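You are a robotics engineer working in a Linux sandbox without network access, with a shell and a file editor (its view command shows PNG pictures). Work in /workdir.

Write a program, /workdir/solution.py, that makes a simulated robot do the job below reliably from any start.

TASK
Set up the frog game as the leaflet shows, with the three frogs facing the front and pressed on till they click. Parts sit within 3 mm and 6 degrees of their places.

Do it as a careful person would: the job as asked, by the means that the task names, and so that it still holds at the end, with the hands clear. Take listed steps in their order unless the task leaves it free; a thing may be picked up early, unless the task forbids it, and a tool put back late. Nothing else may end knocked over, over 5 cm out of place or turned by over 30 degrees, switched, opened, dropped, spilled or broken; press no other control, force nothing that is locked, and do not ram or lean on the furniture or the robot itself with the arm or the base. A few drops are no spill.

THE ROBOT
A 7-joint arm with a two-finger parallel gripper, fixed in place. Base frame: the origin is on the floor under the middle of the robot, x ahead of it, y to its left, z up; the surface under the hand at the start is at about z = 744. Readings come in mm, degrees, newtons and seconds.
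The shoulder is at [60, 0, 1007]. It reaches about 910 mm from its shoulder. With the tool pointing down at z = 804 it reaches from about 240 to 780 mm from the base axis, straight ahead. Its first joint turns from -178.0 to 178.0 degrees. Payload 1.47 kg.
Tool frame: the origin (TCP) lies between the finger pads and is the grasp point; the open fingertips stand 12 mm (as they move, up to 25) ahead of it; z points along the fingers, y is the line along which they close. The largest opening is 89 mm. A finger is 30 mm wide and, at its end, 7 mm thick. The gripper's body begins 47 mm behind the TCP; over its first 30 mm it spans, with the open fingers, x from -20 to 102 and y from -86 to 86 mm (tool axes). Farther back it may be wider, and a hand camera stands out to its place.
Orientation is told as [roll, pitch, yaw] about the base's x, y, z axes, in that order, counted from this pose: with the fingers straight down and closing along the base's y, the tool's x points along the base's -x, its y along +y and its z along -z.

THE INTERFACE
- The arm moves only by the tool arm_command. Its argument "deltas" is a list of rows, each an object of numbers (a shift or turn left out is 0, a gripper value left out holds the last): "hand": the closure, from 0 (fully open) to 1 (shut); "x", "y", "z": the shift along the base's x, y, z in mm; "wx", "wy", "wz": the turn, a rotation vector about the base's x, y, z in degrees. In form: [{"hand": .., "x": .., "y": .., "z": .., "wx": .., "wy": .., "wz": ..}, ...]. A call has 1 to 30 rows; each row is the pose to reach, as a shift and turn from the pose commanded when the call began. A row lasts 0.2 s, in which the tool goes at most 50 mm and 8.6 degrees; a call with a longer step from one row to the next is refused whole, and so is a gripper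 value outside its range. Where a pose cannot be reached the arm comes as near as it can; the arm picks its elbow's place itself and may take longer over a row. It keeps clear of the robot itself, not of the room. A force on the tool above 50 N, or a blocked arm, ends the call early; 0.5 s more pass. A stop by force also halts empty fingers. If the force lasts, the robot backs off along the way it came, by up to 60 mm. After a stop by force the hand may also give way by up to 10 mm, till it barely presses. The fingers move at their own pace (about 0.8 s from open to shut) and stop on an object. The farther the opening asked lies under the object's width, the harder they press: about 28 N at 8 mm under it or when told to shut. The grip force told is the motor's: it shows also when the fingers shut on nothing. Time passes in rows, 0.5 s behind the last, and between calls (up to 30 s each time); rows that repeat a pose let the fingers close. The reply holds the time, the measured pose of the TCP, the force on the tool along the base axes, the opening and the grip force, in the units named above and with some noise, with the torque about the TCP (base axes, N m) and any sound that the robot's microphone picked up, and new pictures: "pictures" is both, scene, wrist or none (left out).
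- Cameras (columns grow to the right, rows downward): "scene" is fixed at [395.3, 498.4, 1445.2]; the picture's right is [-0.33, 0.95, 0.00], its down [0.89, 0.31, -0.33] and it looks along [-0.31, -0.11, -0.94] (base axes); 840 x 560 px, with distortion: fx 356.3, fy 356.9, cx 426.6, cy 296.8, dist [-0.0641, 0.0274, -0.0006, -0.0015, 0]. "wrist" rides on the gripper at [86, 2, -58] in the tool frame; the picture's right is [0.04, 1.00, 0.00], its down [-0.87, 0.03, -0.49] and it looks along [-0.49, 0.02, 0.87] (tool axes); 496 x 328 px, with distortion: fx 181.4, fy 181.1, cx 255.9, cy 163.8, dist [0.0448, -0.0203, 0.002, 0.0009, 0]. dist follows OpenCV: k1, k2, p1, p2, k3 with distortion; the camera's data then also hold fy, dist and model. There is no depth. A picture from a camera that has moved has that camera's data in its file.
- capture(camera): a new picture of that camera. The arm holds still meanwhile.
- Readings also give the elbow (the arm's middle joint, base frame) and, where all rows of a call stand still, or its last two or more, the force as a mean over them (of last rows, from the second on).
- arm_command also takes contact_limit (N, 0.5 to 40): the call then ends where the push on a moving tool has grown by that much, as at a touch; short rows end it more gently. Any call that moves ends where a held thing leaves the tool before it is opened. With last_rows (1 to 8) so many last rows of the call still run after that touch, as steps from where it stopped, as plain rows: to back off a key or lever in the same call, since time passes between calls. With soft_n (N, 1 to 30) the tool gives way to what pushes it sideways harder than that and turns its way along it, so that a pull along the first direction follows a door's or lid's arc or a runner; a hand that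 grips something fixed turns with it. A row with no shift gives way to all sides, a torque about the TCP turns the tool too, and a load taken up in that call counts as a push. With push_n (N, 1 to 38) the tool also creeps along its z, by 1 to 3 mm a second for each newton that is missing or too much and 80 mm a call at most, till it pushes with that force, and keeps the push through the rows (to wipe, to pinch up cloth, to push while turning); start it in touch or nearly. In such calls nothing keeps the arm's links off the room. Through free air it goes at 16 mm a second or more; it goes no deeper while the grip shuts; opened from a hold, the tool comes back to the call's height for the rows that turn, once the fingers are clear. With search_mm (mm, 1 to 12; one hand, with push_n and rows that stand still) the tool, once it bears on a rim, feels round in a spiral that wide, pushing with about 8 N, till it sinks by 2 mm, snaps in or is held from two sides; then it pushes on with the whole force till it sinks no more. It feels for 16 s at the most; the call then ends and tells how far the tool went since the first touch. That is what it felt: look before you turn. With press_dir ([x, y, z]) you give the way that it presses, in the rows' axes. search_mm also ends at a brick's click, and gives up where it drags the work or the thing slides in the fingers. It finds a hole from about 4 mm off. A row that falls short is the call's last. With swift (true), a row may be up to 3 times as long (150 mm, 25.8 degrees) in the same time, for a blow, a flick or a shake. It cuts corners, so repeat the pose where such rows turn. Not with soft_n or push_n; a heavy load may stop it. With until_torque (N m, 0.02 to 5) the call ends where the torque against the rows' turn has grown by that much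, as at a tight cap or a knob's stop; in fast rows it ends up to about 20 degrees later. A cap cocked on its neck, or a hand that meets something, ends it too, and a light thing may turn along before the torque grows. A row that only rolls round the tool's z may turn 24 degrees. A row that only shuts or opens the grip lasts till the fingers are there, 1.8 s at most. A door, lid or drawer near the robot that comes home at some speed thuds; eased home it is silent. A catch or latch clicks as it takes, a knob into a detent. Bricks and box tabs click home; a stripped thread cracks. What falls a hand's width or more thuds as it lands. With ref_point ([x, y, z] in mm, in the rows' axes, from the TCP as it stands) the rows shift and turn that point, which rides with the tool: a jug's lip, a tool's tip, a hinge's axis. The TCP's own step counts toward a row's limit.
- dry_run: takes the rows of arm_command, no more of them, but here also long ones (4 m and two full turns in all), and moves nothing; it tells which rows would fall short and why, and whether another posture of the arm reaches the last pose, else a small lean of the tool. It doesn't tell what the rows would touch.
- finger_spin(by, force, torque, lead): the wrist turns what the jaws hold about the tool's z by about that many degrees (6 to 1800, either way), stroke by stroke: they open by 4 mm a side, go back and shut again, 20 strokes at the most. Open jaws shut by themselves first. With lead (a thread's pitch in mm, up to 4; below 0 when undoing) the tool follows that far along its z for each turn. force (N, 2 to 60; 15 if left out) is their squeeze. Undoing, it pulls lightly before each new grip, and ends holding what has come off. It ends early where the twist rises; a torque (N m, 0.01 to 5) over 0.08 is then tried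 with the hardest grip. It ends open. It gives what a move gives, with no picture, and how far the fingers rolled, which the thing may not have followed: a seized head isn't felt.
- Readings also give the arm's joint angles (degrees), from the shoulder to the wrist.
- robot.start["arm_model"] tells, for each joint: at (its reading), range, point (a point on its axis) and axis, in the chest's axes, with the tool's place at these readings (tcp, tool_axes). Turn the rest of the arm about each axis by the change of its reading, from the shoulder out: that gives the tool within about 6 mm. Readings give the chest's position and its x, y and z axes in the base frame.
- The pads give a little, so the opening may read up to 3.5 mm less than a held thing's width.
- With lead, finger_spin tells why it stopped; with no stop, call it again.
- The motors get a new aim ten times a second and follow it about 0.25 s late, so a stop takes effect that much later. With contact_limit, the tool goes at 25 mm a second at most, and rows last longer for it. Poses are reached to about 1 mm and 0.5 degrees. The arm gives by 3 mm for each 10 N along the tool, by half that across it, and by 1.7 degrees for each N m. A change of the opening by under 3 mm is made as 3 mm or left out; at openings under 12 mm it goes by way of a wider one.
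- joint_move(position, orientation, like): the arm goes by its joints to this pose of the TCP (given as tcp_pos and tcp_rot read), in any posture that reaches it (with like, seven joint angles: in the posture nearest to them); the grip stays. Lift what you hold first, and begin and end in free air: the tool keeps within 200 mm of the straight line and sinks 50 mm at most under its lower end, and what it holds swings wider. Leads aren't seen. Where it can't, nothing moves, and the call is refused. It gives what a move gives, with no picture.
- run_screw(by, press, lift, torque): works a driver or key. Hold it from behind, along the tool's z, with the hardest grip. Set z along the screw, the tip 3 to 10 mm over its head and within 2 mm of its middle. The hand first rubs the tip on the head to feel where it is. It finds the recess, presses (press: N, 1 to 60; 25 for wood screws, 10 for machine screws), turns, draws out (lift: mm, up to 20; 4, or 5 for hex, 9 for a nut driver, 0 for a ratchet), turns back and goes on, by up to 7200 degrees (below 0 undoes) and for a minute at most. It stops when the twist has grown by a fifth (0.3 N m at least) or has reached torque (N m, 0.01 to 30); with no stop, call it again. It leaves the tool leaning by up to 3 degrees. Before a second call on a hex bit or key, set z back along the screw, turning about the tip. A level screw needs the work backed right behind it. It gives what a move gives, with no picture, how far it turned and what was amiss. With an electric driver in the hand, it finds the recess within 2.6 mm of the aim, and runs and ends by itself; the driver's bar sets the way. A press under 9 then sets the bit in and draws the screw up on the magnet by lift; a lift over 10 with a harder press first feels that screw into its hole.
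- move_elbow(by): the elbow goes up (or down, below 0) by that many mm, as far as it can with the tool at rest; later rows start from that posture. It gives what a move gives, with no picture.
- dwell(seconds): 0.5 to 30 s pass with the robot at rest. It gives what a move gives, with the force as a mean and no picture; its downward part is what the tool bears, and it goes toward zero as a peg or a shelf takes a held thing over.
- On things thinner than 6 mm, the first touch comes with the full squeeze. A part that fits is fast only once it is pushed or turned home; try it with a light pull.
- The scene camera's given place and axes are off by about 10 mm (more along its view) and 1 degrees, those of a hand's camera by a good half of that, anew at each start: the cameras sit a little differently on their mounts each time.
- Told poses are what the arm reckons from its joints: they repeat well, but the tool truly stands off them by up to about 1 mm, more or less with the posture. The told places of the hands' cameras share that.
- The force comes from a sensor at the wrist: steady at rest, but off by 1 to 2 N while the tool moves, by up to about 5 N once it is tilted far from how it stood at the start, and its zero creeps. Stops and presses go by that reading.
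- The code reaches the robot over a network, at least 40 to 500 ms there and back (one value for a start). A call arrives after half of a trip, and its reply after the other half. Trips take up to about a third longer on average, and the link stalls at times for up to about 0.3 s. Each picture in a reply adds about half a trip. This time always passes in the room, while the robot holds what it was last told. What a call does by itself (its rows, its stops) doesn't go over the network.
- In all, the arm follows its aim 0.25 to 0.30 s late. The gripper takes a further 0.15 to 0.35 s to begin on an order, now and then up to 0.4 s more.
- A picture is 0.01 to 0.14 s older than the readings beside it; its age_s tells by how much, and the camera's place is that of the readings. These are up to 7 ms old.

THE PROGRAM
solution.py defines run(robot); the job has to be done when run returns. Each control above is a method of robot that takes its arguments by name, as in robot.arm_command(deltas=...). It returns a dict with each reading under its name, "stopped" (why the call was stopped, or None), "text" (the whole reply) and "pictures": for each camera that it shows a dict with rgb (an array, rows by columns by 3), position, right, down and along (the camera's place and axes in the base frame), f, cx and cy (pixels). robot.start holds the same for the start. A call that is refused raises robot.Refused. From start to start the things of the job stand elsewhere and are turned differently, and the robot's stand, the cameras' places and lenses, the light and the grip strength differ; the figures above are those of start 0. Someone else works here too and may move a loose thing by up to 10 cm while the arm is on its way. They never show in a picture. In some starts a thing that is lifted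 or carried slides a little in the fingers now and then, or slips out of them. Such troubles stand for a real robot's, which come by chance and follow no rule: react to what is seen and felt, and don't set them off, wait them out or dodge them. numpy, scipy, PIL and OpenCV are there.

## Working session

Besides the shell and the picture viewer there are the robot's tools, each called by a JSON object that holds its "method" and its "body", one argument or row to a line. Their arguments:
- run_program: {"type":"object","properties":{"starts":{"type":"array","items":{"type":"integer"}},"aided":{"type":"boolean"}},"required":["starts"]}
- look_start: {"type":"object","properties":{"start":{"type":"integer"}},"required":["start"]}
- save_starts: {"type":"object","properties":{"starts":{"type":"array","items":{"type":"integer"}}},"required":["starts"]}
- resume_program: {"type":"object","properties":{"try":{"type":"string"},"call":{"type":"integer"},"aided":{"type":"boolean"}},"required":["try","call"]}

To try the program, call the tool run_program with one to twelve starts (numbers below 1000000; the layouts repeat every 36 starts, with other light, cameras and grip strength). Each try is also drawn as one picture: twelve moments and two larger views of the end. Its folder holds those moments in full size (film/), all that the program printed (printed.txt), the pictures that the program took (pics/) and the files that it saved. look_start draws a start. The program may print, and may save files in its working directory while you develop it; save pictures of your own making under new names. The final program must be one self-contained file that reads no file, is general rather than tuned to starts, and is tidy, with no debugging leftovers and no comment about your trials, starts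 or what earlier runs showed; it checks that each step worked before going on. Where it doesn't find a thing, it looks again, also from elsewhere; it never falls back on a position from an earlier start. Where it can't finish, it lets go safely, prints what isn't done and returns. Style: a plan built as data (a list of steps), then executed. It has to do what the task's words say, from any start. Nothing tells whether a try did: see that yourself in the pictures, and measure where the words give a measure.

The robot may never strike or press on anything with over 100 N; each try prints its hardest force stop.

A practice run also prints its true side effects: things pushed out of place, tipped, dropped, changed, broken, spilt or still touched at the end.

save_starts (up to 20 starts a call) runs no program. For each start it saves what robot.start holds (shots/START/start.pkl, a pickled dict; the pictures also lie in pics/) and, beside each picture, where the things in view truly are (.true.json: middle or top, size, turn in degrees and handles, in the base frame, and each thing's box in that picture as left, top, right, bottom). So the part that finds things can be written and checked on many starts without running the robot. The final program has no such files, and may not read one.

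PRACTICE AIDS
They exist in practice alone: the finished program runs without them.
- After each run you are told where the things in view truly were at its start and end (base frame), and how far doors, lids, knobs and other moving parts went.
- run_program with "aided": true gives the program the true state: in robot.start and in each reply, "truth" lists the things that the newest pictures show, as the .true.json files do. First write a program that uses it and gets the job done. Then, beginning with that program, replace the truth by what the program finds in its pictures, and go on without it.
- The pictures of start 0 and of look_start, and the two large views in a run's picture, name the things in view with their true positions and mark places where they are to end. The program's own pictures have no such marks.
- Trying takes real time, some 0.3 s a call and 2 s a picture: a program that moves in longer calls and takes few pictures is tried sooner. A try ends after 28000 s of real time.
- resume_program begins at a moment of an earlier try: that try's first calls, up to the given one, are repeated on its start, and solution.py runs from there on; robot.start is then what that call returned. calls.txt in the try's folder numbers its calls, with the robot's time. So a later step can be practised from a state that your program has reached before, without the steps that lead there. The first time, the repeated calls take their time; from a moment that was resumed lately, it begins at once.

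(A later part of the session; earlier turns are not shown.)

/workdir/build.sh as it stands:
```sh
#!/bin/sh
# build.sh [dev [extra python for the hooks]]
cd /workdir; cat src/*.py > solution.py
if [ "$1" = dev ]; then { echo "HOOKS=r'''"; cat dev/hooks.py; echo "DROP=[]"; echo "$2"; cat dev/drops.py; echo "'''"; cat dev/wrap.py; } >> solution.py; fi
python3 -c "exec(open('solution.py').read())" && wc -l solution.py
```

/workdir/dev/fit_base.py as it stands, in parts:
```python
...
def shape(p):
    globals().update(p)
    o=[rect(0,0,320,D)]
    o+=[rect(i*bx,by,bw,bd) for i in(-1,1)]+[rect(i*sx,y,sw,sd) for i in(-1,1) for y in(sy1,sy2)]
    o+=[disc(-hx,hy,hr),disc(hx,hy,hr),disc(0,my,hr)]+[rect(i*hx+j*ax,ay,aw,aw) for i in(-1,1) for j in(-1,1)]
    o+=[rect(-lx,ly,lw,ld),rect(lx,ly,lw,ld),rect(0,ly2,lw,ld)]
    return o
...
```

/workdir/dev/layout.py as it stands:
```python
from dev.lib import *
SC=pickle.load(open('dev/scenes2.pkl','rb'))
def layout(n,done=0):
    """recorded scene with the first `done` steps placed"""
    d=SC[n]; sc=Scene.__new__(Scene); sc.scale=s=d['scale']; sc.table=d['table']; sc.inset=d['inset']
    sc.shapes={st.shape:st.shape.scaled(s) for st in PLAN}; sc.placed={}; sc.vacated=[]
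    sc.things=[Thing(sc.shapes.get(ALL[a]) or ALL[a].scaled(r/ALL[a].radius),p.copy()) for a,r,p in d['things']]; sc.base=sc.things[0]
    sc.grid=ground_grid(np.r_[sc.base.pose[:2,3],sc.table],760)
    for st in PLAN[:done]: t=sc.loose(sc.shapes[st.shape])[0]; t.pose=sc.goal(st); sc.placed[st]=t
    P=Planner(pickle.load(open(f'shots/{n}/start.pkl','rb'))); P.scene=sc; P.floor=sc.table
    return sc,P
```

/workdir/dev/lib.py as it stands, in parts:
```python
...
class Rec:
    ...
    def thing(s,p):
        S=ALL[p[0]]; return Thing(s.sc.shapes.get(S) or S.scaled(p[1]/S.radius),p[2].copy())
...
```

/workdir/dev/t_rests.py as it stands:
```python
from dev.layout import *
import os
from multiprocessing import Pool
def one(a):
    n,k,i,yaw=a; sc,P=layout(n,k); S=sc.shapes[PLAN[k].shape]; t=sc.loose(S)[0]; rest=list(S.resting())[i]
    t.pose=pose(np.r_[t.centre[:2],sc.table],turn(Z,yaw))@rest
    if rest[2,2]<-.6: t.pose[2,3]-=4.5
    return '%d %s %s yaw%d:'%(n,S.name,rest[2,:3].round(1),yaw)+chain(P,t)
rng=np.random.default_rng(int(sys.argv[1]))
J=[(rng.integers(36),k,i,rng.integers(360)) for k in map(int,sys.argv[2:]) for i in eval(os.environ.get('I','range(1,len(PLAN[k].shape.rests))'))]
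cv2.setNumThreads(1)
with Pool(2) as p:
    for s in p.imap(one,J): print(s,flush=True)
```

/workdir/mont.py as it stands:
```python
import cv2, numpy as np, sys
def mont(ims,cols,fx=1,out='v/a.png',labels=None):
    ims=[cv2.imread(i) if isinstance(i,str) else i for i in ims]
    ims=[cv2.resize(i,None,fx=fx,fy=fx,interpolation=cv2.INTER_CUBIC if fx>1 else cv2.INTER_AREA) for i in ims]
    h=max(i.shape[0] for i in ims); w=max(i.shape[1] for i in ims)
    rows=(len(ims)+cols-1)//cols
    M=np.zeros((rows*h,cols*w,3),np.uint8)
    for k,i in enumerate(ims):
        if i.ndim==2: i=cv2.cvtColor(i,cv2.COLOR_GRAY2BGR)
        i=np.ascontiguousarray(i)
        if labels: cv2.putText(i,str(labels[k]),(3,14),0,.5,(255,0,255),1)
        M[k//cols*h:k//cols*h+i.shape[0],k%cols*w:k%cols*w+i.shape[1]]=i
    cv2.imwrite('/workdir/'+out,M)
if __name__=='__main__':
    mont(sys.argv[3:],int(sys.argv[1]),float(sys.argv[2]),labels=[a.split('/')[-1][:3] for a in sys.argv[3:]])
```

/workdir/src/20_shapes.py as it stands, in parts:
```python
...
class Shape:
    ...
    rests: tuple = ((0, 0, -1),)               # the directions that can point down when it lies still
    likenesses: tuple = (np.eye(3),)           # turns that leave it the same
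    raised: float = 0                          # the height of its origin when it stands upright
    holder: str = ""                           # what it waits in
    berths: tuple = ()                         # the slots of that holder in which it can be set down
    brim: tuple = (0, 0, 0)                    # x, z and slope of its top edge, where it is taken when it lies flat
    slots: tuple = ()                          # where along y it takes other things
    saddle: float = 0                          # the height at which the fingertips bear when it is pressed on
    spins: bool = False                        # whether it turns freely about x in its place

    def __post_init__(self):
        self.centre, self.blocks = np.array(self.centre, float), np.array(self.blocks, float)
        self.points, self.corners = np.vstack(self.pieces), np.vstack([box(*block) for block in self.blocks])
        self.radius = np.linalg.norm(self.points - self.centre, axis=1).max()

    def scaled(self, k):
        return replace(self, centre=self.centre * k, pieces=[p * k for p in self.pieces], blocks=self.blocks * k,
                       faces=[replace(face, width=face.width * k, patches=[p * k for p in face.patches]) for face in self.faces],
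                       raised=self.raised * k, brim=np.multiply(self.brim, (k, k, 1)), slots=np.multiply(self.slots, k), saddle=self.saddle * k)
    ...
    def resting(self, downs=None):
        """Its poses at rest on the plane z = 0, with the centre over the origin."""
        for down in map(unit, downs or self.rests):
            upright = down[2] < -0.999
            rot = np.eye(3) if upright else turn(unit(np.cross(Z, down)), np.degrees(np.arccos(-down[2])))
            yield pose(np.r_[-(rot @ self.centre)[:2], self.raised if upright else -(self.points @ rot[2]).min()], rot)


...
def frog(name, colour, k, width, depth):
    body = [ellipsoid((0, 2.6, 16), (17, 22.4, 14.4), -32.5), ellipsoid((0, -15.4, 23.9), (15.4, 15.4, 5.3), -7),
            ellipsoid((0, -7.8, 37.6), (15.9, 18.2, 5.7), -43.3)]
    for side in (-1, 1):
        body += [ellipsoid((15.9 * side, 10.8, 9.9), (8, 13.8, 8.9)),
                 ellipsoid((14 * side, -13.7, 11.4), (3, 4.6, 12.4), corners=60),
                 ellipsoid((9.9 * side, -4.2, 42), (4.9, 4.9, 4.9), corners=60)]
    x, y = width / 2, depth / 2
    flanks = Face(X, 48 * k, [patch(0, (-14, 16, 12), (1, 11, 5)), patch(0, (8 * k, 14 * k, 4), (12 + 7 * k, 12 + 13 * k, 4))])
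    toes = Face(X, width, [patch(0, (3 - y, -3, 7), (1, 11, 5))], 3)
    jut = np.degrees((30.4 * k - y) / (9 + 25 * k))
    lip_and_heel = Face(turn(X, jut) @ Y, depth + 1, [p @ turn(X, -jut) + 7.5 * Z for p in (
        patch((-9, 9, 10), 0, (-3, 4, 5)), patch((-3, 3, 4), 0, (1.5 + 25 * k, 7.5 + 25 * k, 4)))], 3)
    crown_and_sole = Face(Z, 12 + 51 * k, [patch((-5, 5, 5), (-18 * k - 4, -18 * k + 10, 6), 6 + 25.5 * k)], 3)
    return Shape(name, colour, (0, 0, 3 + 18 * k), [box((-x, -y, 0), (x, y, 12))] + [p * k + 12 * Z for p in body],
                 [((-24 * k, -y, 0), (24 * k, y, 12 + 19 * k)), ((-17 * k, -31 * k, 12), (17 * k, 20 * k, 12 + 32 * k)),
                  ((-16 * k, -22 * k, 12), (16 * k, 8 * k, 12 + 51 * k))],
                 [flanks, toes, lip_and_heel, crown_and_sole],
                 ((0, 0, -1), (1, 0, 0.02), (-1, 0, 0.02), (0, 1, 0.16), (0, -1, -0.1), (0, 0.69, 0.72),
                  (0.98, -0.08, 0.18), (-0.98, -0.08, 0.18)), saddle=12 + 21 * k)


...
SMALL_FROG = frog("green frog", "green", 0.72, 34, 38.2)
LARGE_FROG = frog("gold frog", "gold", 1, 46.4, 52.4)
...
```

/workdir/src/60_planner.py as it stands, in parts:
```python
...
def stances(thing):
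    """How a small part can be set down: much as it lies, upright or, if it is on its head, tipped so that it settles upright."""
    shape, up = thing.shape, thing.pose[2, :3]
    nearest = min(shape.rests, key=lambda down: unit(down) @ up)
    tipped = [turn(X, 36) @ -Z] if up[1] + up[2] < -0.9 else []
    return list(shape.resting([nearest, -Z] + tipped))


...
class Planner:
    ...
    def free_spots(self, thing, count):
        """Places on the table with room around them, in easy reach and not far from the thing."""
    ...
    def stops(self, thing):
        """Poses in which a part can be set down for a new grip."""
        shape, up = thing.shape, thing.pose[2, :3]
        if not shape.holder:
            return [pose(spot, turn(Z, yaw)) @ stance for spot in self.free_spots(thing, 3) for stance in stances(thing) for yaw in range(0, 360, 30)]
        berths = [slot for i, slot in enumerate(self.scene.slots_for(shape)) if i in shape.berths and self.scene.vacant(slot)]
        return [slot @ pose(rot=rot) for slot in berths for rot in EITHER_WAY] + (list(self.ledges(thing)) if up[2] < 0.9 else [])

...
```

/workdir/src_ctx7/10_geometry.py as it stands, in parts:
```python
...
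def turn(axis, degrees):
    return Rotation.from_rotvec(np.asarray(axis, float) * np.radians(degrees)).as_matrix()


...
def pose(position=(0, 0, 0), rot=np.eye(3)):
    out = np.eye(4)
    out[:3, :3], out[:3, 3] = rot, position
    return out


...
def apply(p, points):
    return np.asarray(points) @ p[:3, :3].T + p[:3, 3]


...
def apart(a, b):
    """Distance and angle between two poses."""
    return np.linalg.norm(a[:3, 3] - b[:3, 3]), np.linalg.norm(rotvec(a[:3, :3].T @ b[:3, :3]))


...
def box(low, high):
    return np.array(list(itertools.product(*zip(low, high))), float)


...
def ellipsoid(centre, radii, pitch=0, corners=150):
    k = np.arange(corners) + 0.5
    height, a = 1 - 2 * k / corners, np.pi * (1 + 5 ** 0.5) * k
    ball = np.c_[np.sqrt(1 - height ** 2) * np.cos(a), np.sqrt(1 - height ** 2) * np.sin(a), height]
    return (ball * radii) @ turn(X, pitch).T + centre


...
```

```bash
cd /workdir && cat src/50_scene.py
```

```text
# ---------------------------------------------------------------- what is on the table

SLACK = 5  # pegs, posts and slots set a part's place; one that is farther than this from its seat has not gone in


class Scene:
    """The table, the base and the things found so far."""

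    def __init__(self, base, scale, views):
        self.scale = scale
        self.base = Thing(BASE.scaled(scale), base)
        self.things = [self.base]
        self.placed = {}   # the things that are in their places, by step
        self.vacated = []  # poses that parts are known to have left
        self.shapes = {step.shape: step.shape.scaled(scale) for step in PLAN}
        self.table = base[2, 3] - DECK * scale
        self.grid = ground_grid(np.r_[base[:2, 3], self.table], 760)

        def pixels_at(points):
            points = apply(base, points * scale)
            return np.vstack([sample(view.rgb, view.project(points)[None])[0, view.shows(points, self.base.solids)] for view in views])

        self.palette = Palette(np.vstack([view.rgb[::3, ::3].reshape(-1, 3) for view in views]),
                               pixels_at(patch((-210, 210, 40), (-140, 180, 30), -DECK)), pixels_at(patch((-130, 130, 20), (0, 90, 8), 0)))
        bare = cv2.morphologyEx(np.uint8(self.footprints(views) < 0), cv2.MORPH_OPEN, np.ones((7, 7)))
        if not bare.any():
            raise Trouble("the table is not to be seen")
        self.top = cv2.fillConvexPoly(np.zeros_like(bare), cv2.convexHull(cv2.findNonZero(bare)), 1)
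        self.inset = cv2.distanceTransform(self.top, cv2.DIST_L2, 5) * CELL
        for view in views:
            self.study(view)

    def footprints(self, views):
        """A map of the table's plane: -1 where some picture shows it bare, 1 where none does, 0 where none shows it."""
        seen = np.array([view.shows(self.grid, self.obstacles()) for view in views])
        bare = np.array([sample(self.palette.rate(view.rgb, "table", self.palette.distances), view.project(self.grid)) > 0.9 for view in views])
        return seen.any(0) - 2.0 * (seen & bare).any(0)

    def on_map(self, chart, points):
        return sample(chart, (points[..., :2] - self.grid[0, 0, :2]) / CELL)

    def study(self, view):
        """Rates a picture's pixels for the things' colours against what lies behind them; pale ones only count over the table."""
        rays = view.rays()
        wood, trimmings = (silhouette(view, Thing(shape.scaled(self.scale), self.base.pose)) for shape in (BODY, TRIMMINGS))
        grounds = {"maple": sum((silhouette(view, thing) for thing in self.holders), 0 * wood), "wood": wood}
        rivals = set(self.palette.distances) - set(grounds)
        for colour in set(self.palette.distances) - {"table"}:
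            view.evidence[colour] = self.palette.rate(view.rgb, colour, rivals)
            for ground, mask in grounds.items():
                np.copyto(view.evidence[colour], self.palette.rate(view.rgb, colour, rivals | {ground}), where=grown(mask, 2) > 0)
        for colour in ("gold", "pale"):
            view.evidence[colour] *= 1 - grown(trimmings, 1)
        view.evidence["pale"] *= view.enlarged(self.on_map(self.top, view.eye + rays * (self.table - view.eye[2]) / np.minimum(rays[..., 2:], -0.01)))

    def forget(self, thing):
        self.things.remove(thing)
        self.vacated.append(thing.pose)

    def others(self, *things):
        return [thing for thing in self.things if thing not in things]

    def obstacles(self, *apart_from):
        return joined([thing.solids for thing in self.others(*apart_from)])

    @property
    def holders(self):
        return [thing for thing in self.things if thing.slots]

    @property
    def platforms(self):
        return [self.base] + self.holders

    def with_load(self, platform):
        return [thing for thing in self.things if platform.is_under(thing.centre)]

    def carry(self, platform, to):
        """Slides the base or a holder over the table, with all that is on it. Returns that move."""
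        change = pose(np.r_[to[:2, 3], platform.pose[2, 3]], turn(Z, heading(to[:, 0]))) @ inverse(platform.pose)
        for thing in self.with_load(platform):
            thing.pose = change @ thing.pose
        return change

    def ground(self, points):
        """The height of the table, the base or the holder under each point."""
        return self.table + sum(np.ptp(thing.shape.blocks[0, :, 2]) * thing.is_under(points) for thing in self.platforms)

    def find_leaflet(self, views):
        """The leaflet stands behind the base and faces the robot."""
        footprints = self.footprints(views)
        pale = np.max([sample(view.evidence["pale"], view.project(self.grid)) * view.shows(self.grid) for view in views], axis=0)
        paper = np.where(footprints > 0, cv2.blur(pale * (footprints > 0), (21, 21)), footprints)
        _, foot = best_placement(self.grid, [paper], [[rect(0, 0, 420, 46)]], heading(self.base.centre) + np.arange(-150, -30, 3))
        shapes = [LEAFLET.scaled(k) for k in np.arange(0.95, 1.16, 0.02)]
        sighting = Sighting(LEAFLET, foot[:3, 3] + 30 * Z, views, self.things, 6)
        fits = [sighting.fit(Thing(shape, foot @ next(shape.resting())), stiffness=UPRIGHT) for shape in shapes]
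        return max(fits, key=lambda fit: sighting.support(fit[0])[1] + fit[1])[0]

    def find_holder(self, shape, contents, views):
        """Finds a holder by its footprint; what stands in its slots tells which way it is turned."""
        _, foot = best_placement(self.grid, [self.footprints(views) * self.top], [[rect(0, 0, *2 * shape.blocks[0, 1, :2])]], range(0, 180, 3))
        sighting = Sighting(shape, apply(foot, shape.centre), views, self.things, 6)
        fits = [max((sighting.fit(Thing(shape, foot @ pose(shift, turn(Z, yaw))), False, UPRIGHT, 6) for shift in patch((-8, 8, 3), (-8, 8, 3), 0)),
                    key=lambda fit: fit[1]) for yaw in (0, 90)]
        return max(fits, key=lambda fit: 2 * fit[1] + max(sighting.fit(Thing(contents, slot), False, KNOWN)[1] for slot in fit[0].slots))

    def spots(self, shape, views, heights):
        """Places on a map of heights where the pictures agree on the shape's colour, each with its area."""
        points = np.dstack([self.grid[..., :2], heights])
        evidence = [sample(unexplained(view, shape.colour, self.things), view.project(points)) for view in views]
        likely = (np.max(evidence, axis=0) > 0.5) & (self.inset > 8)
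        evidence = np.array([e[likely] * view.shows(points[likely], self.obstacles()) for e, view in zip(evidence, views)])
        likely[likely] = evidence.sum(0) > 0.3 + 0.35 * np.abs(evidence).sum(0)
        count, labels, stats, _ = cv2.connectedComponentsWithStats(cv2.morphologyEx(np.uint8(likely), cv2.MORPH_CLOSE, np.ones((3, 3))))
        areas = stats[:, cv2.CC_STAT_AREA] * CELL ** 2
        spots = []
        for label in sorted(range(1, count), key=lambda i: abs(np.log(areas[i] / shape.radius ** 2 / 1.8))):
            if areas[label] > 6 * shape.radius:
                blurred = cv2.GaussianBlur(np.float32(labels == label), (0, 0), 0.7 * shape.radius / CELL)
                spots.append((points[blurred > 0.95 * blurred.max()].mean(0), areas[label]))
        return spots[:6]

    def slots_for(self, shape):
        return [slot for thing in self.things if thing.shape.name == shape.holder for slot in thing.slots]

    def vacant(self, slot):
        return all(apart(slot, thing.pose)[0] > 12 for thing in self.things)

    def plausible(self, thing):
        """Whether a part in this pose would lie on something and not inside anything."""
        points, (centres, axes, halves) = apply(thing.pose, thing.shape.points), self.obstacles(thing)
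        depths = (halves - np.abs(np.einsum("pfi,fij->pfj", np.vstack([points, thing.centre])[:, None] - centres, axes))).min(-1)
        height = apply(thing.pose, thing.shape.corners)[:, 2].min() - self.table
        room = clearance(solids(thing.pose[None], thing.shape.blocks), (centres, axes, halves))[0]
        return depths.max() < 15 and points[:, 2].min() > self.table - 9 and min(height, room) < 6

    def hunt(self, shape, views, convincing, slot_credit=0):
        """Finds things of a shape that aren't known yet, with their ratings, the most convincing first."""
        places = [(slot, slot_credit * all(apart(slot, left)[0] > 12 for left in self.vacated)) for slot in self.slots_for(shape)]
        places += [(self.goal(step), -0.1) for step in PLAN if shape.holder and self.shapes[step.shape] is shape]
        found = []
        for place, credit in places:
            if self.vacant(place):
                guesses = [Thing(shape, place @ pose(rot=rot)) for rot in EITHER_WAY]
                thing, rating = Sighting(shape, guesses[0].centre, views, self.things).identify(guesses, 0.5, rough=False, stiffness=KNOWN, leeway=4)
                found.append((thing, rating + credit))
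        for guesswork, stiffness, doubt in ((self.at_rest, RESTING, 0), (self.askew, FREE, 0.12)):
            for spot, guesses in guesswork(shape, views):
                thing, rating = Sighting(shape, spot, views, self.things).identify(guesses, 0.3, stiffness=stiffness)
                thing.pose = max(shape.alike(thing.pose), key=lambda where: where[2, 2] - abs(where[2, 1]))
                found.append((thing, rating * self.plausible(thing) - doubt))
            if any(rating > convincing for _, rating in found):
                break
        return sorted(found, key=lambda pair: -pair[1])

    def at_rest(self, shape, views):
        """Spots where a part may be, each with the ways it can lie on level ground."""
        rests, yaws = list(shape.resting()), range(0, 360 // sum(rot[2, 2] > 0.9 for rot in shape.likenesses), 15)
        for spot, _ in self.spots(shape, views, self.ground(self.grid) + min(apply(rest, shape.centre)[2] for rest in rests) + 3):
            yield spot, [Thing(shape, pose(np.r_[spot[:2], self.ground(spot)], turn(Z, yaw)) @ rest) for rest in rests for yaw in yaws]

    def askew(self, shape, views):
        """Spots at any height where a part may be, each with all the ways it can lie on or against other things."""
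        ground, turns = self.ground(self.grid), list(Rotation.random(600, 0).as_matrix())
        turns += [turn(Z, yaw) @ rest[:3, :3] for rest in shape.resting() for yaw in range(0, 360, 15)]
        spots = [spot for height in range(8, 150, 14) for spot in self.spots(shape, views, np.maximum(self.table + height, ground + 4))]
        for _ in range(3):
            if spots:
                spot, _ = max(spots, key=lambda pair: pair[1])
                spots = [pair for pair in spots if np.linalg.norm((pair[0] - spot)[:2]) > shape.radius]
                yield spot, [Thing(shape, pose(spot, rot) @ pose(-shape.centre)) for rot in turns]

    def loose(self, *shapes):
        return [thing for thing in self.others(*self.placed.values()) if thing.shape in shapes]

    def missing(self):
        """The shapes of the parts whose whereabouts are unknown, the largest first."""
        shapes = Counter(self.shapes[step.shape] for step in PLAN) - Counter(thing.shape for thing in self.things)
        return sorted(shapes.elements(), key=lambda shape: -shape.radius)

    def refit(self, thing, views):
        """The thing as the pictures show it close to its known pose, with a rating."""
        guesses, stiffness = [thing], KNOWN
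        if thing.shape.spins and thing.centre[2] > self.base.centre[2] + 1.5 * thing.shape.raised:
            guesses = [Thing(thing.shape, thing.pose @ pose(rot=turn(X, spin))) for spin in (-22.5, 0, 22.5, 45)]
            stiffness = in_axes_of(thing.pose, SPINNING)
        return Sighting(thing.shape, thing.centre, views, self.others(thing)).identify(guesses, 0.6, rough=False, stiffness=stiffness, leeway=4)

    def follow_up(self, thing, views, credit):
        """Brings a loose part's pose up to date, or forgets the part if the pictures don't show it."""
        seen, rating = self.refit(thing, views)
        found = [(seen, rating + credit)]
        self.forget(thing)
        convincing = 0.65 if len(thing.shape.rests) > 4 or thing.pose[2, 2] < 0.9 else 0.45
        if rating + credit < convincing:
            found += self.hunt(thing.shape, views, convincing)
        seen, rating = max(found, key=lambda pair: (pair[1] > 0.25, pair[1] - apart(pair[0].pose, thing.pose)[0] / 400))
        if rating <= 0.25:
            raise Trouble(f"the {thing.shape.name} is not where it was")
        thing.pose = seen.pose
        self.things.append(thing)

    def take_stock(self, views):
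        """Forgets the things that are no longer where they were, and looks for all that are missing."""
        for thing in self.others(self.base, *self.placed.values()):
            if self.refit(thing, views)[1] < 0.3:
                self.things.remove(thing)
        known = [thing.shape.name for thing in self.things]
        if LEAFLET.name not in known:
            self.things.append(self.find_leaflet(views))
        for shape, contents in ((BOARD_HOLDER, SIDE_BOARD), (ARCH_HOLDER, ARCH)):
            if shape.name not in known:
                self.things.append(self.find_holder(shape.scaled(self.scale), self.shapes[contents], views)[0])
        for view in views:
            self.study(view)
        for shape in self.missing():
            self.things += [thing for thing, rating in self.hunt(shape, views, 0.4, 0.2)[:1] if rating >= 0.2]

    def goal(self, step):
        return self.base.pose @ pose(step.place[:3, 3] * self.scale, step.place[:3, :3])

    def claim(self, step):
        """Tells whether a part is in the step's place, and counts it as placed from then on."""
        goal, limits = self.goal(step), (SLACK, 60 if step.shape.spins else 10)
        for thing, rot in itertools.product(self.loose(self.shapes[step.shape]), step.shape.likenesses):
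            if step not in self.placed and np.all(np.less(apart(thing.pose @ pose(rot=rot), goal), limits)):
                thing.pose, self.placed[step] = goal, thing
        return step in self.placed

    def track_base(self, views, *in_the_way):
        """Refits the base. If it has moved, the parts on it go along. Returns that move."""
        sighting = Sighting(self.base.shape, self.base.centre + 5 * Z, views, self.others(self.base) + list(in_the_way))
        seen, agreement = sighting.fit(self.base, False, UPRIGHT, 5)
        if agreement < 0.5:
            seen, agreement = sighting.fit(Thing(self.base.shape, find_base(views[-1], self.base.centre[2])), False, UPRIGHT, 14)
        if agreement < 0.5 or np.all(np.less(apart(seen.pose, self.base.pose), (1.5, 0.5))):
            return np.eye(4)
        return self.carry(self.base, seen.pose)
```

```bash
cd /workdir && grep -n "\.pieces\|\.points" src/*.py | cut -c1-190; cat dev/resume.sh; sed -n '/^def chain/,/^def /p' dev/lib.py dev/layout.py
```

```text
src/20_shapes.py:32:        self.points, self.corners = np.vstack(self.pieces), np.vstack([box(*block) for block in self.blocks])
src/20_shapes.py:33:        self.radius = np.linalg.norm(self.points - self.centre, axis=1).max()
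src/20_shapes.py:36:        return replace(self, centre=self.centre * k, pieces=[p * k for p in self.pieces], blocks=self.blocks * k,
src/20_shapes.py:48:            yield pose(np.r_[-(rot @ self.centre)[:2], self.raised if upright else -(self.points @ rot[2]).min()], rot)
src/40_vision.py:98:    shape, corners = thing.shape, view.project(apply(thing.pose, thing.shape.points)).clip(-3000, 3000)
src/40_vision.py:99:    firsts = np.cumsum([0] + [len(piece) for piece in shape.pieces])
src/40_vision.py:103:    sides = shape.points[heads] - shape.points[tails]
src/40_vision.py:108:    points = shape.points[tails[side]] + sides[side] * share[:, None]
src/40_vision.py:156:        return ((self.view.project(apply(where, self.points), camera) - self.pixels) * self.normals).sum(1)
src/40_vision.py:170:    corners = np.int32(16 * view.project(apply(thing.pose, thing.shape.points)).clip(-1500, 1500))
src/40_vision.py:171:    for piece in np.split(corners, np.cumsum([len(p) for p in thing.shape.pieces])[:-1]):
src/40_vision.py:280:    return best_placement(grid, [warm * seen, 15 * dark * seen], [[0.95 * BASE.pieces[0]], [0.95 * hole for hole in HOLES]], range(0, 360, 5))[1]
src/50_scene.py:131:        points, (centres, axes, halves) = apply(thing.pose, thing.shape.points), self.obstacles(thing)
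src/60_planner.py:25:    found, bulk = [], np.vstack([shape.points] + [box(*shape.blocks[0])] * bool(shape.holder))
src/60_planner.py:235:        bottom = apply(thing.pose, thing.shape.points)[:, 2].min()
src/60_planner.py:297:        spot, points = apply(thing.pose, thing.shape.faces[0].patches[0].mean(0)), apply(thing.pose, thing.shape.points)
#!/bin/sh
# dev/resume.sh START "['title',..]" : dev build for resume_program
cd /workdir; M=$(python3 -c "
import pickle,glob;s=pickle.load(open(glob.glob('runs/*_start$1/rec.pkl')[0],'rb'))['start'];print({k:s[k] for k in ('arm_model','chest position')})")
./build.sh dev "MAXT=3; MAXCALLS=300; MODEL=$M; ONLY=$2; $3
@hook(Kinematics,'__init__')
def _(f,k,start): f(MODEL)
@hook(Game,'perform')
def _(f,g,step): return f(step) if step.title in ONLY else g.scene.claim(step)
@hook(Game,'review')
def _(f,g): return []"
def chain(P,t):
    sc=P.scene; st=[s for s in PLAN if sc.shapes[s.shape] is t.shape and s not in sc.placed][0]; s=''; t0=time.time(); p0=t.pose; P.tried=[]
    for _ in range(5):
        tr=P.transfer(t,sc.goal(st)); s+=' %.0f'%tr.cost
        if np.isinf(tr.cost):
            if os.environ.get('NODRAG'): break
            try: a,b=P.stroke(t); s+=' drag %s'%(b[:2].round()); t.pose=shifted(t.pose,b); continue
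            except Trouble: s+=' NO DRAG %d'%len(P.slides(t))
            break
        ln=lambda T:np.degrees(np.arccos(min(1,-tr.grip.on(T)[2,2])))
        s+='xyz'[np.abs(tr.grip.pose[:3,1]).argmax()]+'S'*(tr.grip.scoop is not None)+'(%.0f>%.0f)'%(ln(tr.source),ln(tr.destination))+check_route(P,t,tr); t.pose=tr.destination
        if t.shape.saddle and .7<t.pose[2,2]<.97: s+='TIP%.0f'%np.degrees(np.arccos(t.pose[2,2]))+str(tr.grip.pose[:3,3].round()); t.pose=pose(np.r_[t.pose[:2,3],sc.table],turn(Z,heading(t.pose[:,0])))
        if tr.final: break
    t.pose=p0; return s+' (%ds)'%(time.time()-t0)
def why(P,t,G):
```

```bash
cd /workdir && cat src/00_head.py src/10_geometry.py src/30_arm.py
```

```text
"""Sets up the frog game: frogs, paddle wheel, arches, rings, back board and side boards.

The hand camera is calibrated on the holes of the game's base. Every part is located by fitting its outline to
several pictures, regripped on the table where it lies awkwardly, fitted by feel and then checked by eye.
Lengths are in mm, angles in degrees, and poses are 4 x 4 matrices.
"""
import itertools
from collections import Counter
from contextlib import suppress
from dataclasses import dataclass, field, replace

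import cv2
import numpy as np
from scipy.spatial.transform import Rotation


class Trouble(Exception):
    """A step did not work out as planned."""


class NoWay(Trouble):
    """The hand can't get to a pose."""


class Dropped(Trouble):
    """The held part has left the fingers."""


# ---------------------------------------------------------------- geometry

X, Y, Z = np.eye(3)


def unit(v):
    return np.asarray(v, float) / np.linalg.norm(v)


def turn(axis, degrees):
    return Rotation.from_rotvec(np.asarray(axis, float) * np.radians(degrees)).as_matrix()


def rotvec(rot):
    return Rotation.from_matrix(rot).as_rotvec(degrees=True)


def pose(position=(0, 0, 0), rot=np.eye(3)):
    out = np.eye(4)
    out[:3, :3], out[:3, 3] = rot, position
    return out


def twist(v):
    """The pose for a shift and a rotation vector."""
    return pose(v[:3], turn(v[3:6], 1))


def inverse(p):
    return pose(-p[:3, :3].T @ p[:3, 3], p[:3, :3].T)


def apply(p, points):
    return np.asarray(points) @ p[:3, :3].T + p[:3, 3]


def shifted(p, shift):
    return pose(p[:3, 3] + shift, p[:3, :3])


def nudged(p, v):
    """The pose shifted and turned about its own origin, in its parent's axes."""
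    return pose(p[:3, 3] + v[:3], turn(v[3:6], 1) @ p[:3, :3])


def apart(a, b):
    """Distance and angle between two poses."""
    return np.linalg.norm(a[:3, 3] - b[:3, 3]), np.linalg.norm(rotvec(a[:3, :3].T @ b[:3, :3]))


def heading(v):
    return np.degrees(np.arctan2(v[1], v[0]))


def wrap(degrees):
    return (degrees + 180) % 360 - 180


def box(low, high):
    return np.array(list(itertools.product(*zip(low, high))), float)


def rect(x, y, width, depth, z=0):
    return np.array([[x + i * width / 2, y + j * depth / 2, z] for i, j in ((-1, -1), (1, -1), (1, 1), (-1, 1))])


def disc(x, y, radius, z=0, corners=24):
    a = np.linspace(0, 2 * np.pi, corners, endpoint=False)
    return np.c_[x + radius * np.cos(a), y + radius * np.sin(a), np.full(corners, z)]


def ellipsoid(centre, radii, pitch=0, corners=150):
    k = np.arange(corners) + 0.5
    height, a = 1 - 2 * k / corners, np.pi * (1 + 5 ** 0.5) * k
    ball = np.c_[np.sqrt(1 - height ** 2) * np.cos(a), np.sqrt(1 - height ** 2) * np.sin(a), height]
    return (ball * radii) @ turn(X, pitch).T + centre


def least_squares(residuals, count, spread, prior, steps=2):
    """Robust Gauss-Newton from zero. `prior` gives further residuals that are not down-weighted."""
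    v = np.zeros(count)
    r0, p0 = residuals(v), prior(v)
    jac = np.array([residuals(e) - r0 for e in np.eye(count) * 1e-3]).T * 1e3
    jac_prior = np.array([prior(e) - p0 for e in np.eye(count) * 1e-3]).T * 1e3
    for _ in range(steps):
        weighted = jac.T / (1 + ((r0 + jac @ v) / spread) ** 2) ** 2
        v = -np.linalg.solve(weighted @ jac + jac_prior.T @ jac_prior, weighted @ r0 + jac_prior.T @ p0)
    return v, r0 + jac @ v


# ---------------------------------------------------------------- the arm

DOWN = np.diag([-1.0, 1.0, -1.0])


class Kinematics:
    """The arm's joints, for stacks of poses, with the elbow up and the wrist bent one way."""

    def __init__(self, start):
        model, chest = start["arm_model"], np.array(start["chest position"])
        self.zero = np.array(model["at"])
        self.pivots = np.array(model["point"]) + chest
        self.axes = np.array([unit(a) for a in model["axis"]])
        self.tool = pose(model["tcp"] + chest, Rotation.from_matrix(np.transpose(model["tool_axes"])).as_matrix())
        self.low, self.high = (np.array(model["range"]) + (14, -14)).T
        self.low[3], self.high[3], self.low[5], self.low[6], self.high[6] = 28, 178, 14, -180, 180
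        self.shoulder = self.pivots[1]

    def forward(self, joints):
        """Tool poses, and the pivots and axes of the joints."""
        angles = np.radians(joints - self.zero)[..., None, None]
        cross = np.cross(np.eye(3), self.axes[:, None])
        turns = np.eye(3) + np.sin(angles) * cross + (1 - np.cos(angles)) * (cross @ cross)
        chain, pivots, axes = np.tile(np.eye(4), (len(joints), 1, 1)), [], []
        for i, (pivot, axis) in enumerate(zip(self.pivots, self.axes)):
            pivots.append(chain[:, :3, :3] @ pivot + chain[:, :3, 3])
            axes.append(chain[:, :3, :3] @ axis)
            chain[:, :3, :3] = chain[:, :3, :3] @ turns[:, i]
            chain[:, :3, 3] = pivots[-1] - chain[:, :3, :3] @ pivot
        return chain @ self.tool, np.stack(pivots, 1), np.stack(axes, 1)

    def solve(self, targets):
        """Joint angles for the poses, and which of the poses are in easy reach."""
        targets = np.asarray(targets)
        wrist = targets[:, :3, 3] - 247 * targets[:, :3, 2]
        joints = np.tile([0.0, 30, 0, 90, 0, 60, 0], (len(targets), 1))
        joints[:, 0] = heading((wrist - self.shoulder).T)
        used = [0, 1, 3, 4, 5]
        for _ in range(22):
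            tools, pivots, axes = self.forward(joints)
            along = tools[:, :3, 2]
            here = tools[:, :3, 3] - 247 * along
            error = np.hstack([(wrist - here) / 200, targets[:, :3, 2] - along])
            jac = np.concatenate([np.cross(axes, here[:, None] - pivots) / 200, np.cross(axes, along[:, None])], 2)[:, used]
            step = np.degrees(np.linalg.solve(jac @ jac.swapaxes(1, 2) + 1e-3 * np.eye(5), jac @ error[..., None])[..., 0])
            joints[:, used] += step / np.maximum(1, np.abs(step).max(1, keepdims=True) / 25)
            joints[:, 3], joints[:, 5] = np.maximum(joints[:, 3], 2), np.maximum(joints[:, 5], 5)
        roll = self.forward(joints)[0][:, :3, :3].swapaxes(1, 2) @ targets[:, :3, :3]
        joints[:, 6] = heading(roll[:, :, 0].T)
        clear_of_mast = (np.abs(joints[:, 0]) < 107) | (joints[:, 1] < 15)
        return joints, (np.linalg.norm(error, axis=1) < 2e-3) & ((joints > self.low) & (joints < self.high)).all(1) & clear_of_mast


def between(a, b, length, angle):
    """Poses on the straight way from a to b, in steps no longer than given; b is the last."""
    way = np.r_[b[:3, 3] - a[:3, 3], rotvec(b[:3, :3] @ a[:3, :3].T)]
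    count = int(max(np.linalg.norm(way[:3]) / length, np.linalg.norm(way[3:]) / angle)) + 1
    return [nudged(a, way * (i + 1) / count) for i in range(count)]


class Arm:
    """Moves to absolute poses and keeps the newest readings."""

    def __init__(self, robot):
        self.robot = robot
        self.clicks = []  # where the tool was at each click
        self.read(robot.start)
        self.aim = self.pose

    def read(self, reply):
        self.pose = pose(reply["tcp_pos"], Rotation.from_euler("xyz", reply["tcp_rot"], degrees=True).as_matrix() @ DOWN)
        self.joints = np.array(reply["joint angles"])
        self.gap = reply["finger_gap"]
        self.force = np.array(reply["force"])
        if any(sound in str(reply.get("heard")) for sound in ("snap", "click")):
            self.clicks.append(self.pose[:3, 3])

    def follow(self, waypoints, gap=None, pace=45, rest=1, **options):
        """Goes through the poses. Returns why it stopped short, or None."""
        poses = []
        for point in waypoints:
            poses += between(poses[-1] if poses else self.aim, point, pace, 8.3)
        poses += poses[-1:] * rest
        for first in range(0, len(poses), 30):
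            chunk = poses[first:first + 30]
            ways = [np.r_[p[:3, 3] - self.aim[:3, 3], rotvec(p[:3, :3] @ self.aim[:3, :3].T)].round(4) for p in chunk]
            grip = {} if gap is None else {"hand": float(np.clip(1 - gap / OPEN, 0, 1))}
            rows = [dict(zip(("x", "y", "z", "wx", "wy", "wz"), way.tolist()), **grip) for way in ways]
            try:
                reply = self.robot.arm_command(deltas=rows, **options)
            except self.robot.Refused as refusal:
                raise Trouble(f"the move was refused ({refusal})") from None
            self.read(reply)
            stop = reply["stopped"] or ("out of reach" if "out of reach" in reply["text"] else None)
            self.aim = self.pose if stop or "push_n" in options else chunk[-1]
            if stop and "left the tool" in stop:
                raise Dropped("it slipped out of the fingers")
            if stop:
                return stop.split(";")[0]
        return None

    def move(self, waypoints, within=(1.8, 1.0), **options):
        """Goes through free air, and corrects what error is left."""
        for _ in range(4):
            stop = self.follow(waypoints, **options)
            if stop or np.linalg.norm(self.force) > 11:
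                kind = NoWay if stop and ("reach" in stop or "body" in stop) else Trouble
                raise kind(f"the hand was held up ({stop or 'by a force'})")
            if np.all(np.less(apart(self.pose, self.aim), within)):
                return
            self.aim, waypoints = self.pose, waypoints[-1:]

    def take_posture(self, joints):
        """Comes back to the same pose with the joints near the given angles."""
        orientation = Rotation.from_matrix(self.aim[:3, :3] @ DOWN).as_euler("xyz", degrees=True)
        with suppress(self.robot.Refused):
            self.read(self.robot.joint_move(position=self.aim[:3, 3].tolist(), orientation=orientation.tolist(), like=joints.tolist()))
            self.aim = self.pose

    def set_gap(self, gap):
        self.follow([self.aim], gap=gap, rest=0)

    def clicked_at(self, point):
        return any(np.linalg.norm((place - point)[:2]) < 35 for place in self.clicks)
```

```bash
cd /workdir && cp -r src src_ctx8 && python3 - <<'E'
from dev.ed import sub
sub('src/20_shapes.py',
("""    spins: bool = False                        # whether it turns freely about x in its place
""","""    spins: bool = False                        # whether it turns freely about x in its place
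    soft: int = 0                              # how many of the last pieces give way when it lies on them
"""),
("""        self.radius = np.linalg.norm(self.points - self.centre, axis=1).max()
""","""        self.firm = np.vstack(self.pieces[:len(self.pieces) - self.soft])
        self.radius = np.linalg.norm(self.points - self.centre, axis=1).max()
"""),
("-(self.points @ rot[2]).min()","-(self.firm @ rot[2]).min()"),
("""    for side in (-1, 1):
        body += [ellipsoid((15.9 * side, 10.8, 9.9), (8, 13.8, 8.9)),
                 ellipsoid((14 * side, -13.7, 11.4), (3, 4.6, 12.4), corners=60),
                 ellipsoid((9.9 * side, -4.2, 42), (4.9, 4.9, 4.9), corners=60)]
""","""    hind_legs = [ellipsoid((15.9 * side, 10.8, 9.9), (8, 13.8, 8.9)) for side in (-1, 1)]
    forelegs = [ellipsoid((14 * side, -13.7, 11.4), (3, 4.6, 12.4), corners=60) for side in (-1, 1)]
    eyes = [ellipsoid((9.9 * side, -4.2, 42), (4.9, 4.9, 4.9), corners=60) for side in (-1, 1)]
"""),
("""    return Shape(name, colour, (0, 0, 3 + 18 * k), [box((-x, -y, 0), (x, y, 12))] + [p * k + 12 * Z for p in body],
""","""    return Shape(name, colour, (0, 0, 3 + 18 * k),
                 [box((-x, -y, 0), (x, y, 12))] + [p * k + 12 * Z for p in body + hind_legs + forelegs + eyes],
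"""),
("saddle=12 + 21 * k)","saddle=12 + 21 * k, soft=len(eyes))"))
sub('src/60_planner.py',("bottom = apply(thing.pose, thing.shape.points)","bottom = apply(thing.pose, thing.shape.firm)"))
sub('src/50_scene.py',("points, (centres, axes, halves) = apply(thing.pose, thing.shape.points)","points, (centres, axes, halves) = apply(thing.pose, thing.shape.firm)"))
E
grep -n "table - " src_ctx7/50_scene.py | cut -c1-160
python3 - <<'E'
import sys; sys.path.insert(0,'/workdir')
from dev.lib import *
for S in (SMALL_FROG,LARGE_FROG):
    for r in S.resting():
        print(S.name, r[2,:3].round(2), round(r[2,3],1), 'sink', round(apply(r,S.points)[:,2].min(),1), 'top', round(apply(r,S.points)[:,2].max(),1))
E
grep -h "green\|frog" runs/036_start1114/printed.txt | head -5; grep -m3 "scale\|table" runs/036_start1114/dev.txt | cut -c1-250
```

```text
54:        view.evidence["pale"] *= view.enlarged(self.on_map(self.top, view.eye + rays * (self.table - view.eye[2]) / np.minimum(rays[..., 2:], -0.01)))
135:        return depths.max() < 15 and points[:, 2].min() > self.table - 5 and min(height, room) < 6
green frog [0. 0. 1.] 0.0 sink 0.0 top 48.4
green frog [-1.    0.   -0.02] 17.5 sink 0.0 top 34.5
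green frog [ 1.    0.   -0.02] 17.5 sink 0.0 top 34.5
green frog [-0.   -0.99 -0.16] 20.8 sink 0.0 top 39.6
green frog [-0.   1.   0.1] 19.0 sink 0.0 top 39.2
green frog [-0.   -0.69 -0.72] 28.9 sink -3.0 top 42.1
green frog [-0.98  0.08 -0.18] 20.4 sink 0.0 top 38.6
green frog [ 0.98  0.08 -0.18] 20.4 sink 0.0 top 38.6
gold frog [0. 0. 1.] 0.0 sink 0.0 top 62.6
gold frog [-1.    0.   -0.02] 24.3 sink 0.0 top 47.7
gold frog [ 1.    0.   -0.02] 24.3 sink 0.0 top 47.7
gold frog [-0.   -0.99 -0.16] 27.8 sink 0.0 top 53.6
gold frog [-0.   1.   0.1] 26.6 sink 0.0 top 53.9
gold frog [-0.   -0.69 -0.72] 36.8 sink -4.1 top 54.9
gold frog [-0.98  0.08 -0.18] 27.0 sink 0.0 top 51.8
gold frog [ 0.98  0.08 -0.18] 27.0 sink 0.0 top 51.8
green frog on the right: the green frog does not come to sit in its place
green frog on the right: it slipped out of the fingers
[35] base base [329. 383. 813.] yaw-33 up s 1.000 table 742.5 mount [ 1.1  0.2 -5.7  0.2  0.2 -0.4]
```

```bash
cd /workdir && python3 - <<'E'
from dev.ed import sub
sub('src/50_scene.py',("self.table - 9","self.table - 6"))
sub('src/60_planner.py',
("""            return [pose(spot, turn(Z, yaw)) @ stance for spot in self.free_spots(thing, 3) for stance in stances(thing) for yaw in range(0, 360, 30)]
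""","""            places = [pose(spot, turn(Z, yaw)) @ stance for spot in self.free_spots(thing, 3) for stance in stances(thing) for yaw in range(0, 360, 30)]
            return [place for place in places if np.any(np.greater(apart(place, thing.pose), (25, 15)))]
"""))
E
sed -i 's/t.pose\[2,3\]-=4.5/t.pose[2,3]-=float(os.environ.get("LOW",1.5))/' dev/t_rests.py
time NODRAG=1 I="(5,5,5,5,5,5)" OMP_NUM_THREADS=1 python3 -m dev.t_rests 3 0 2 | cut -c1-220
```

```text
29 green frog [-0.  -0.7 -0.7] yaw30: 15x(1>1) 13x(31>69)TIP36[  0. -23.  10.] 3x(0>0) (19s)
6 green frog [-0.  -0.7 -0.7] yaw85: 15x(1>1) 15x(31>69)TIP36[  0. -23.  10.] 3x(0>0) (18s)
6 green frog [-0.  -0.7 -0.7] yaw288: 19x(1>1) 15x(31>69)TIP36[  0. -23.  10.] 3x(0>0) (19s)
31 green frog [-0.  -0.7 -0.7] yaw209: 15x(1>1) 13x(31>69)TIP36[  0. -24.  10.] 3x(0>0) (19s)
1 green frog [-0.  -0.7 -0.7] yaw33: 15x(1>1) 13x(31>69)TIP36[  0. -23.  10.] 3x(0>0) (18s)
11 green frog [-0.  -0.7 -0.7] yaw155: 19x(1>1) 13x(31>69)TIP36[  0. -23.  10.] 3x(0>0) (18s)
22 gold frog [-0.  -0.7 -0.7] yaw172: 14x(31>69)TIP36[  0. -25.   3.] 3x(0>0) (10s)
9 gold frog [-0.  -0.7 -0.7] yaw57: inf (23s)
24 gold frog [-0.  -0.7 -0.7] yaw264: 15x(1>1) 10x(31>69)TIP36[ 0. -6. 15.] 3x(0>0) (20s)
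1 gold frog [-0.  -0.7 -0.7] yaw40: 12x(1>1) 10x(31>69)TIP36[ 0. -7. 12.] 3x(0>0) (19s)
16 gold frog [-0.  -0.7 -0.7] yaw140: 12x(1>1) 10x(31>69)TIP36[ 0. -7. 13.] 3x(0>0) (19s)
31 gold frog [-0.  -0.7 -0.7] yaw186: 12x(1>1) 10x(31>69)TIP36[ 0. -7. 15.] 3x(0>0) (20s)
real	2m2.615s
user	3m47.620s
sys	0m0.287s
```

```bash
cd /workdir && time NODRAG=1 OMP_NUM_THREADS=1 python3 -m dev.t_rests 4 0 2 | cut -c1-220; NODRAG=1 I="(0,0,0)" OMP_NUM_THREADS=1 python3 -m dev.t_rests 5 0 3 6 7 | cut -c1-200
```

```text
26 green frog [-1.  0. -0.] yaw339: 12y(31>60) 3x(0>0) (6s)
31 green frog [ 1.  0. -0.] yaw184: 16z(1>1) 12y(31>60) 3x(0>0) (12s)
33 green frog [-0.  -1.  -0.2] yaw351: 11x(6>6) 9x(24>39)TIP36[  0. -13.  12.] 3x(0>0) (37s)
34 green frog [-0.   1.   0.1] yaw29: 8x(24>60) 3x(0>0) (7s)
16 green frog [-0.  -0.7 -0.7] yaw218: 15x(1>1) 13x(31>69)TIP36[  0. -23.  10.] 3x(0>0) (15s)
10 green frog [-1.   0.1 -0.2] yaw135: inf (11s)
22 green frog [ 1.   0.1 -0.2] yaw288: inf (12s)
20 gold frog [-1.  0. -0.] yaw62: 18z(1>1) 12y(61>31) 3x(0>0) (21s)
24 gold frog [ 1.  0. -0.] yaw313: 17z(1>1) 12y(31>60) 3x(0>0) (11s)
7 gold frog [-0.  -1.  -0.2] yaw195: 8x(24>39)TIP36[ 0. -4. 15.] 3x(0>0) (22s)
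12 gold frog [-0.   1.   0.1] yaw324: 7x(54>30) (7s)
2 gold frog [-0.  -0.7 -0.7] yaw171: 13x(31>69)TIP36[  0. -25.   2.] 3x(0>0) (10s)
32 gold frog [-1.   0.1 -0.2] yaw154: inf (13s)
5 gold frog [ 1.   0.1 -0.2] yaw284: inf (12s)
24 green frog [0. 0. 1.] yaw289: 3x(0>0) (1s)
0 green frog [0. 0. 1.] yaw290: 3x(0>0) (1s)
16 green frog [0. 0. 1.] yaw185: 3x(0>0) (1s)
22 paddle wheel [0. 0. 1.] yaw102: 6x(15>15) (3s)
35 paddle wheel [0. 0. 1.] yaw19: 2y(0>0) (0s)
10 paddle wheel [0. 0. 1.] yaw138: 7x(0>0) (3s)
20 gold ring [0. 0. 1.] yaw147: 3y(0>0) (1s)
4 gold ring [0. 0. 1.] yaw16: 3y(0>0) (1s)
0 gold ring [0. 0. 1.] yaw17: 3y(0>0) (1s)
5 silver ring [0. 0. 1.] yaw359: 8y(45>45) 3y(0>0) (4s)
6 silver ring [0. 0. 1.] yaw234: 3y(0>0) (1s)
27 silver ring [0. 0. 1.] yaw84: 3y(0>0) (1s)
real	1m42.781s
user	3m19.487s
sys	0m0.220s
```

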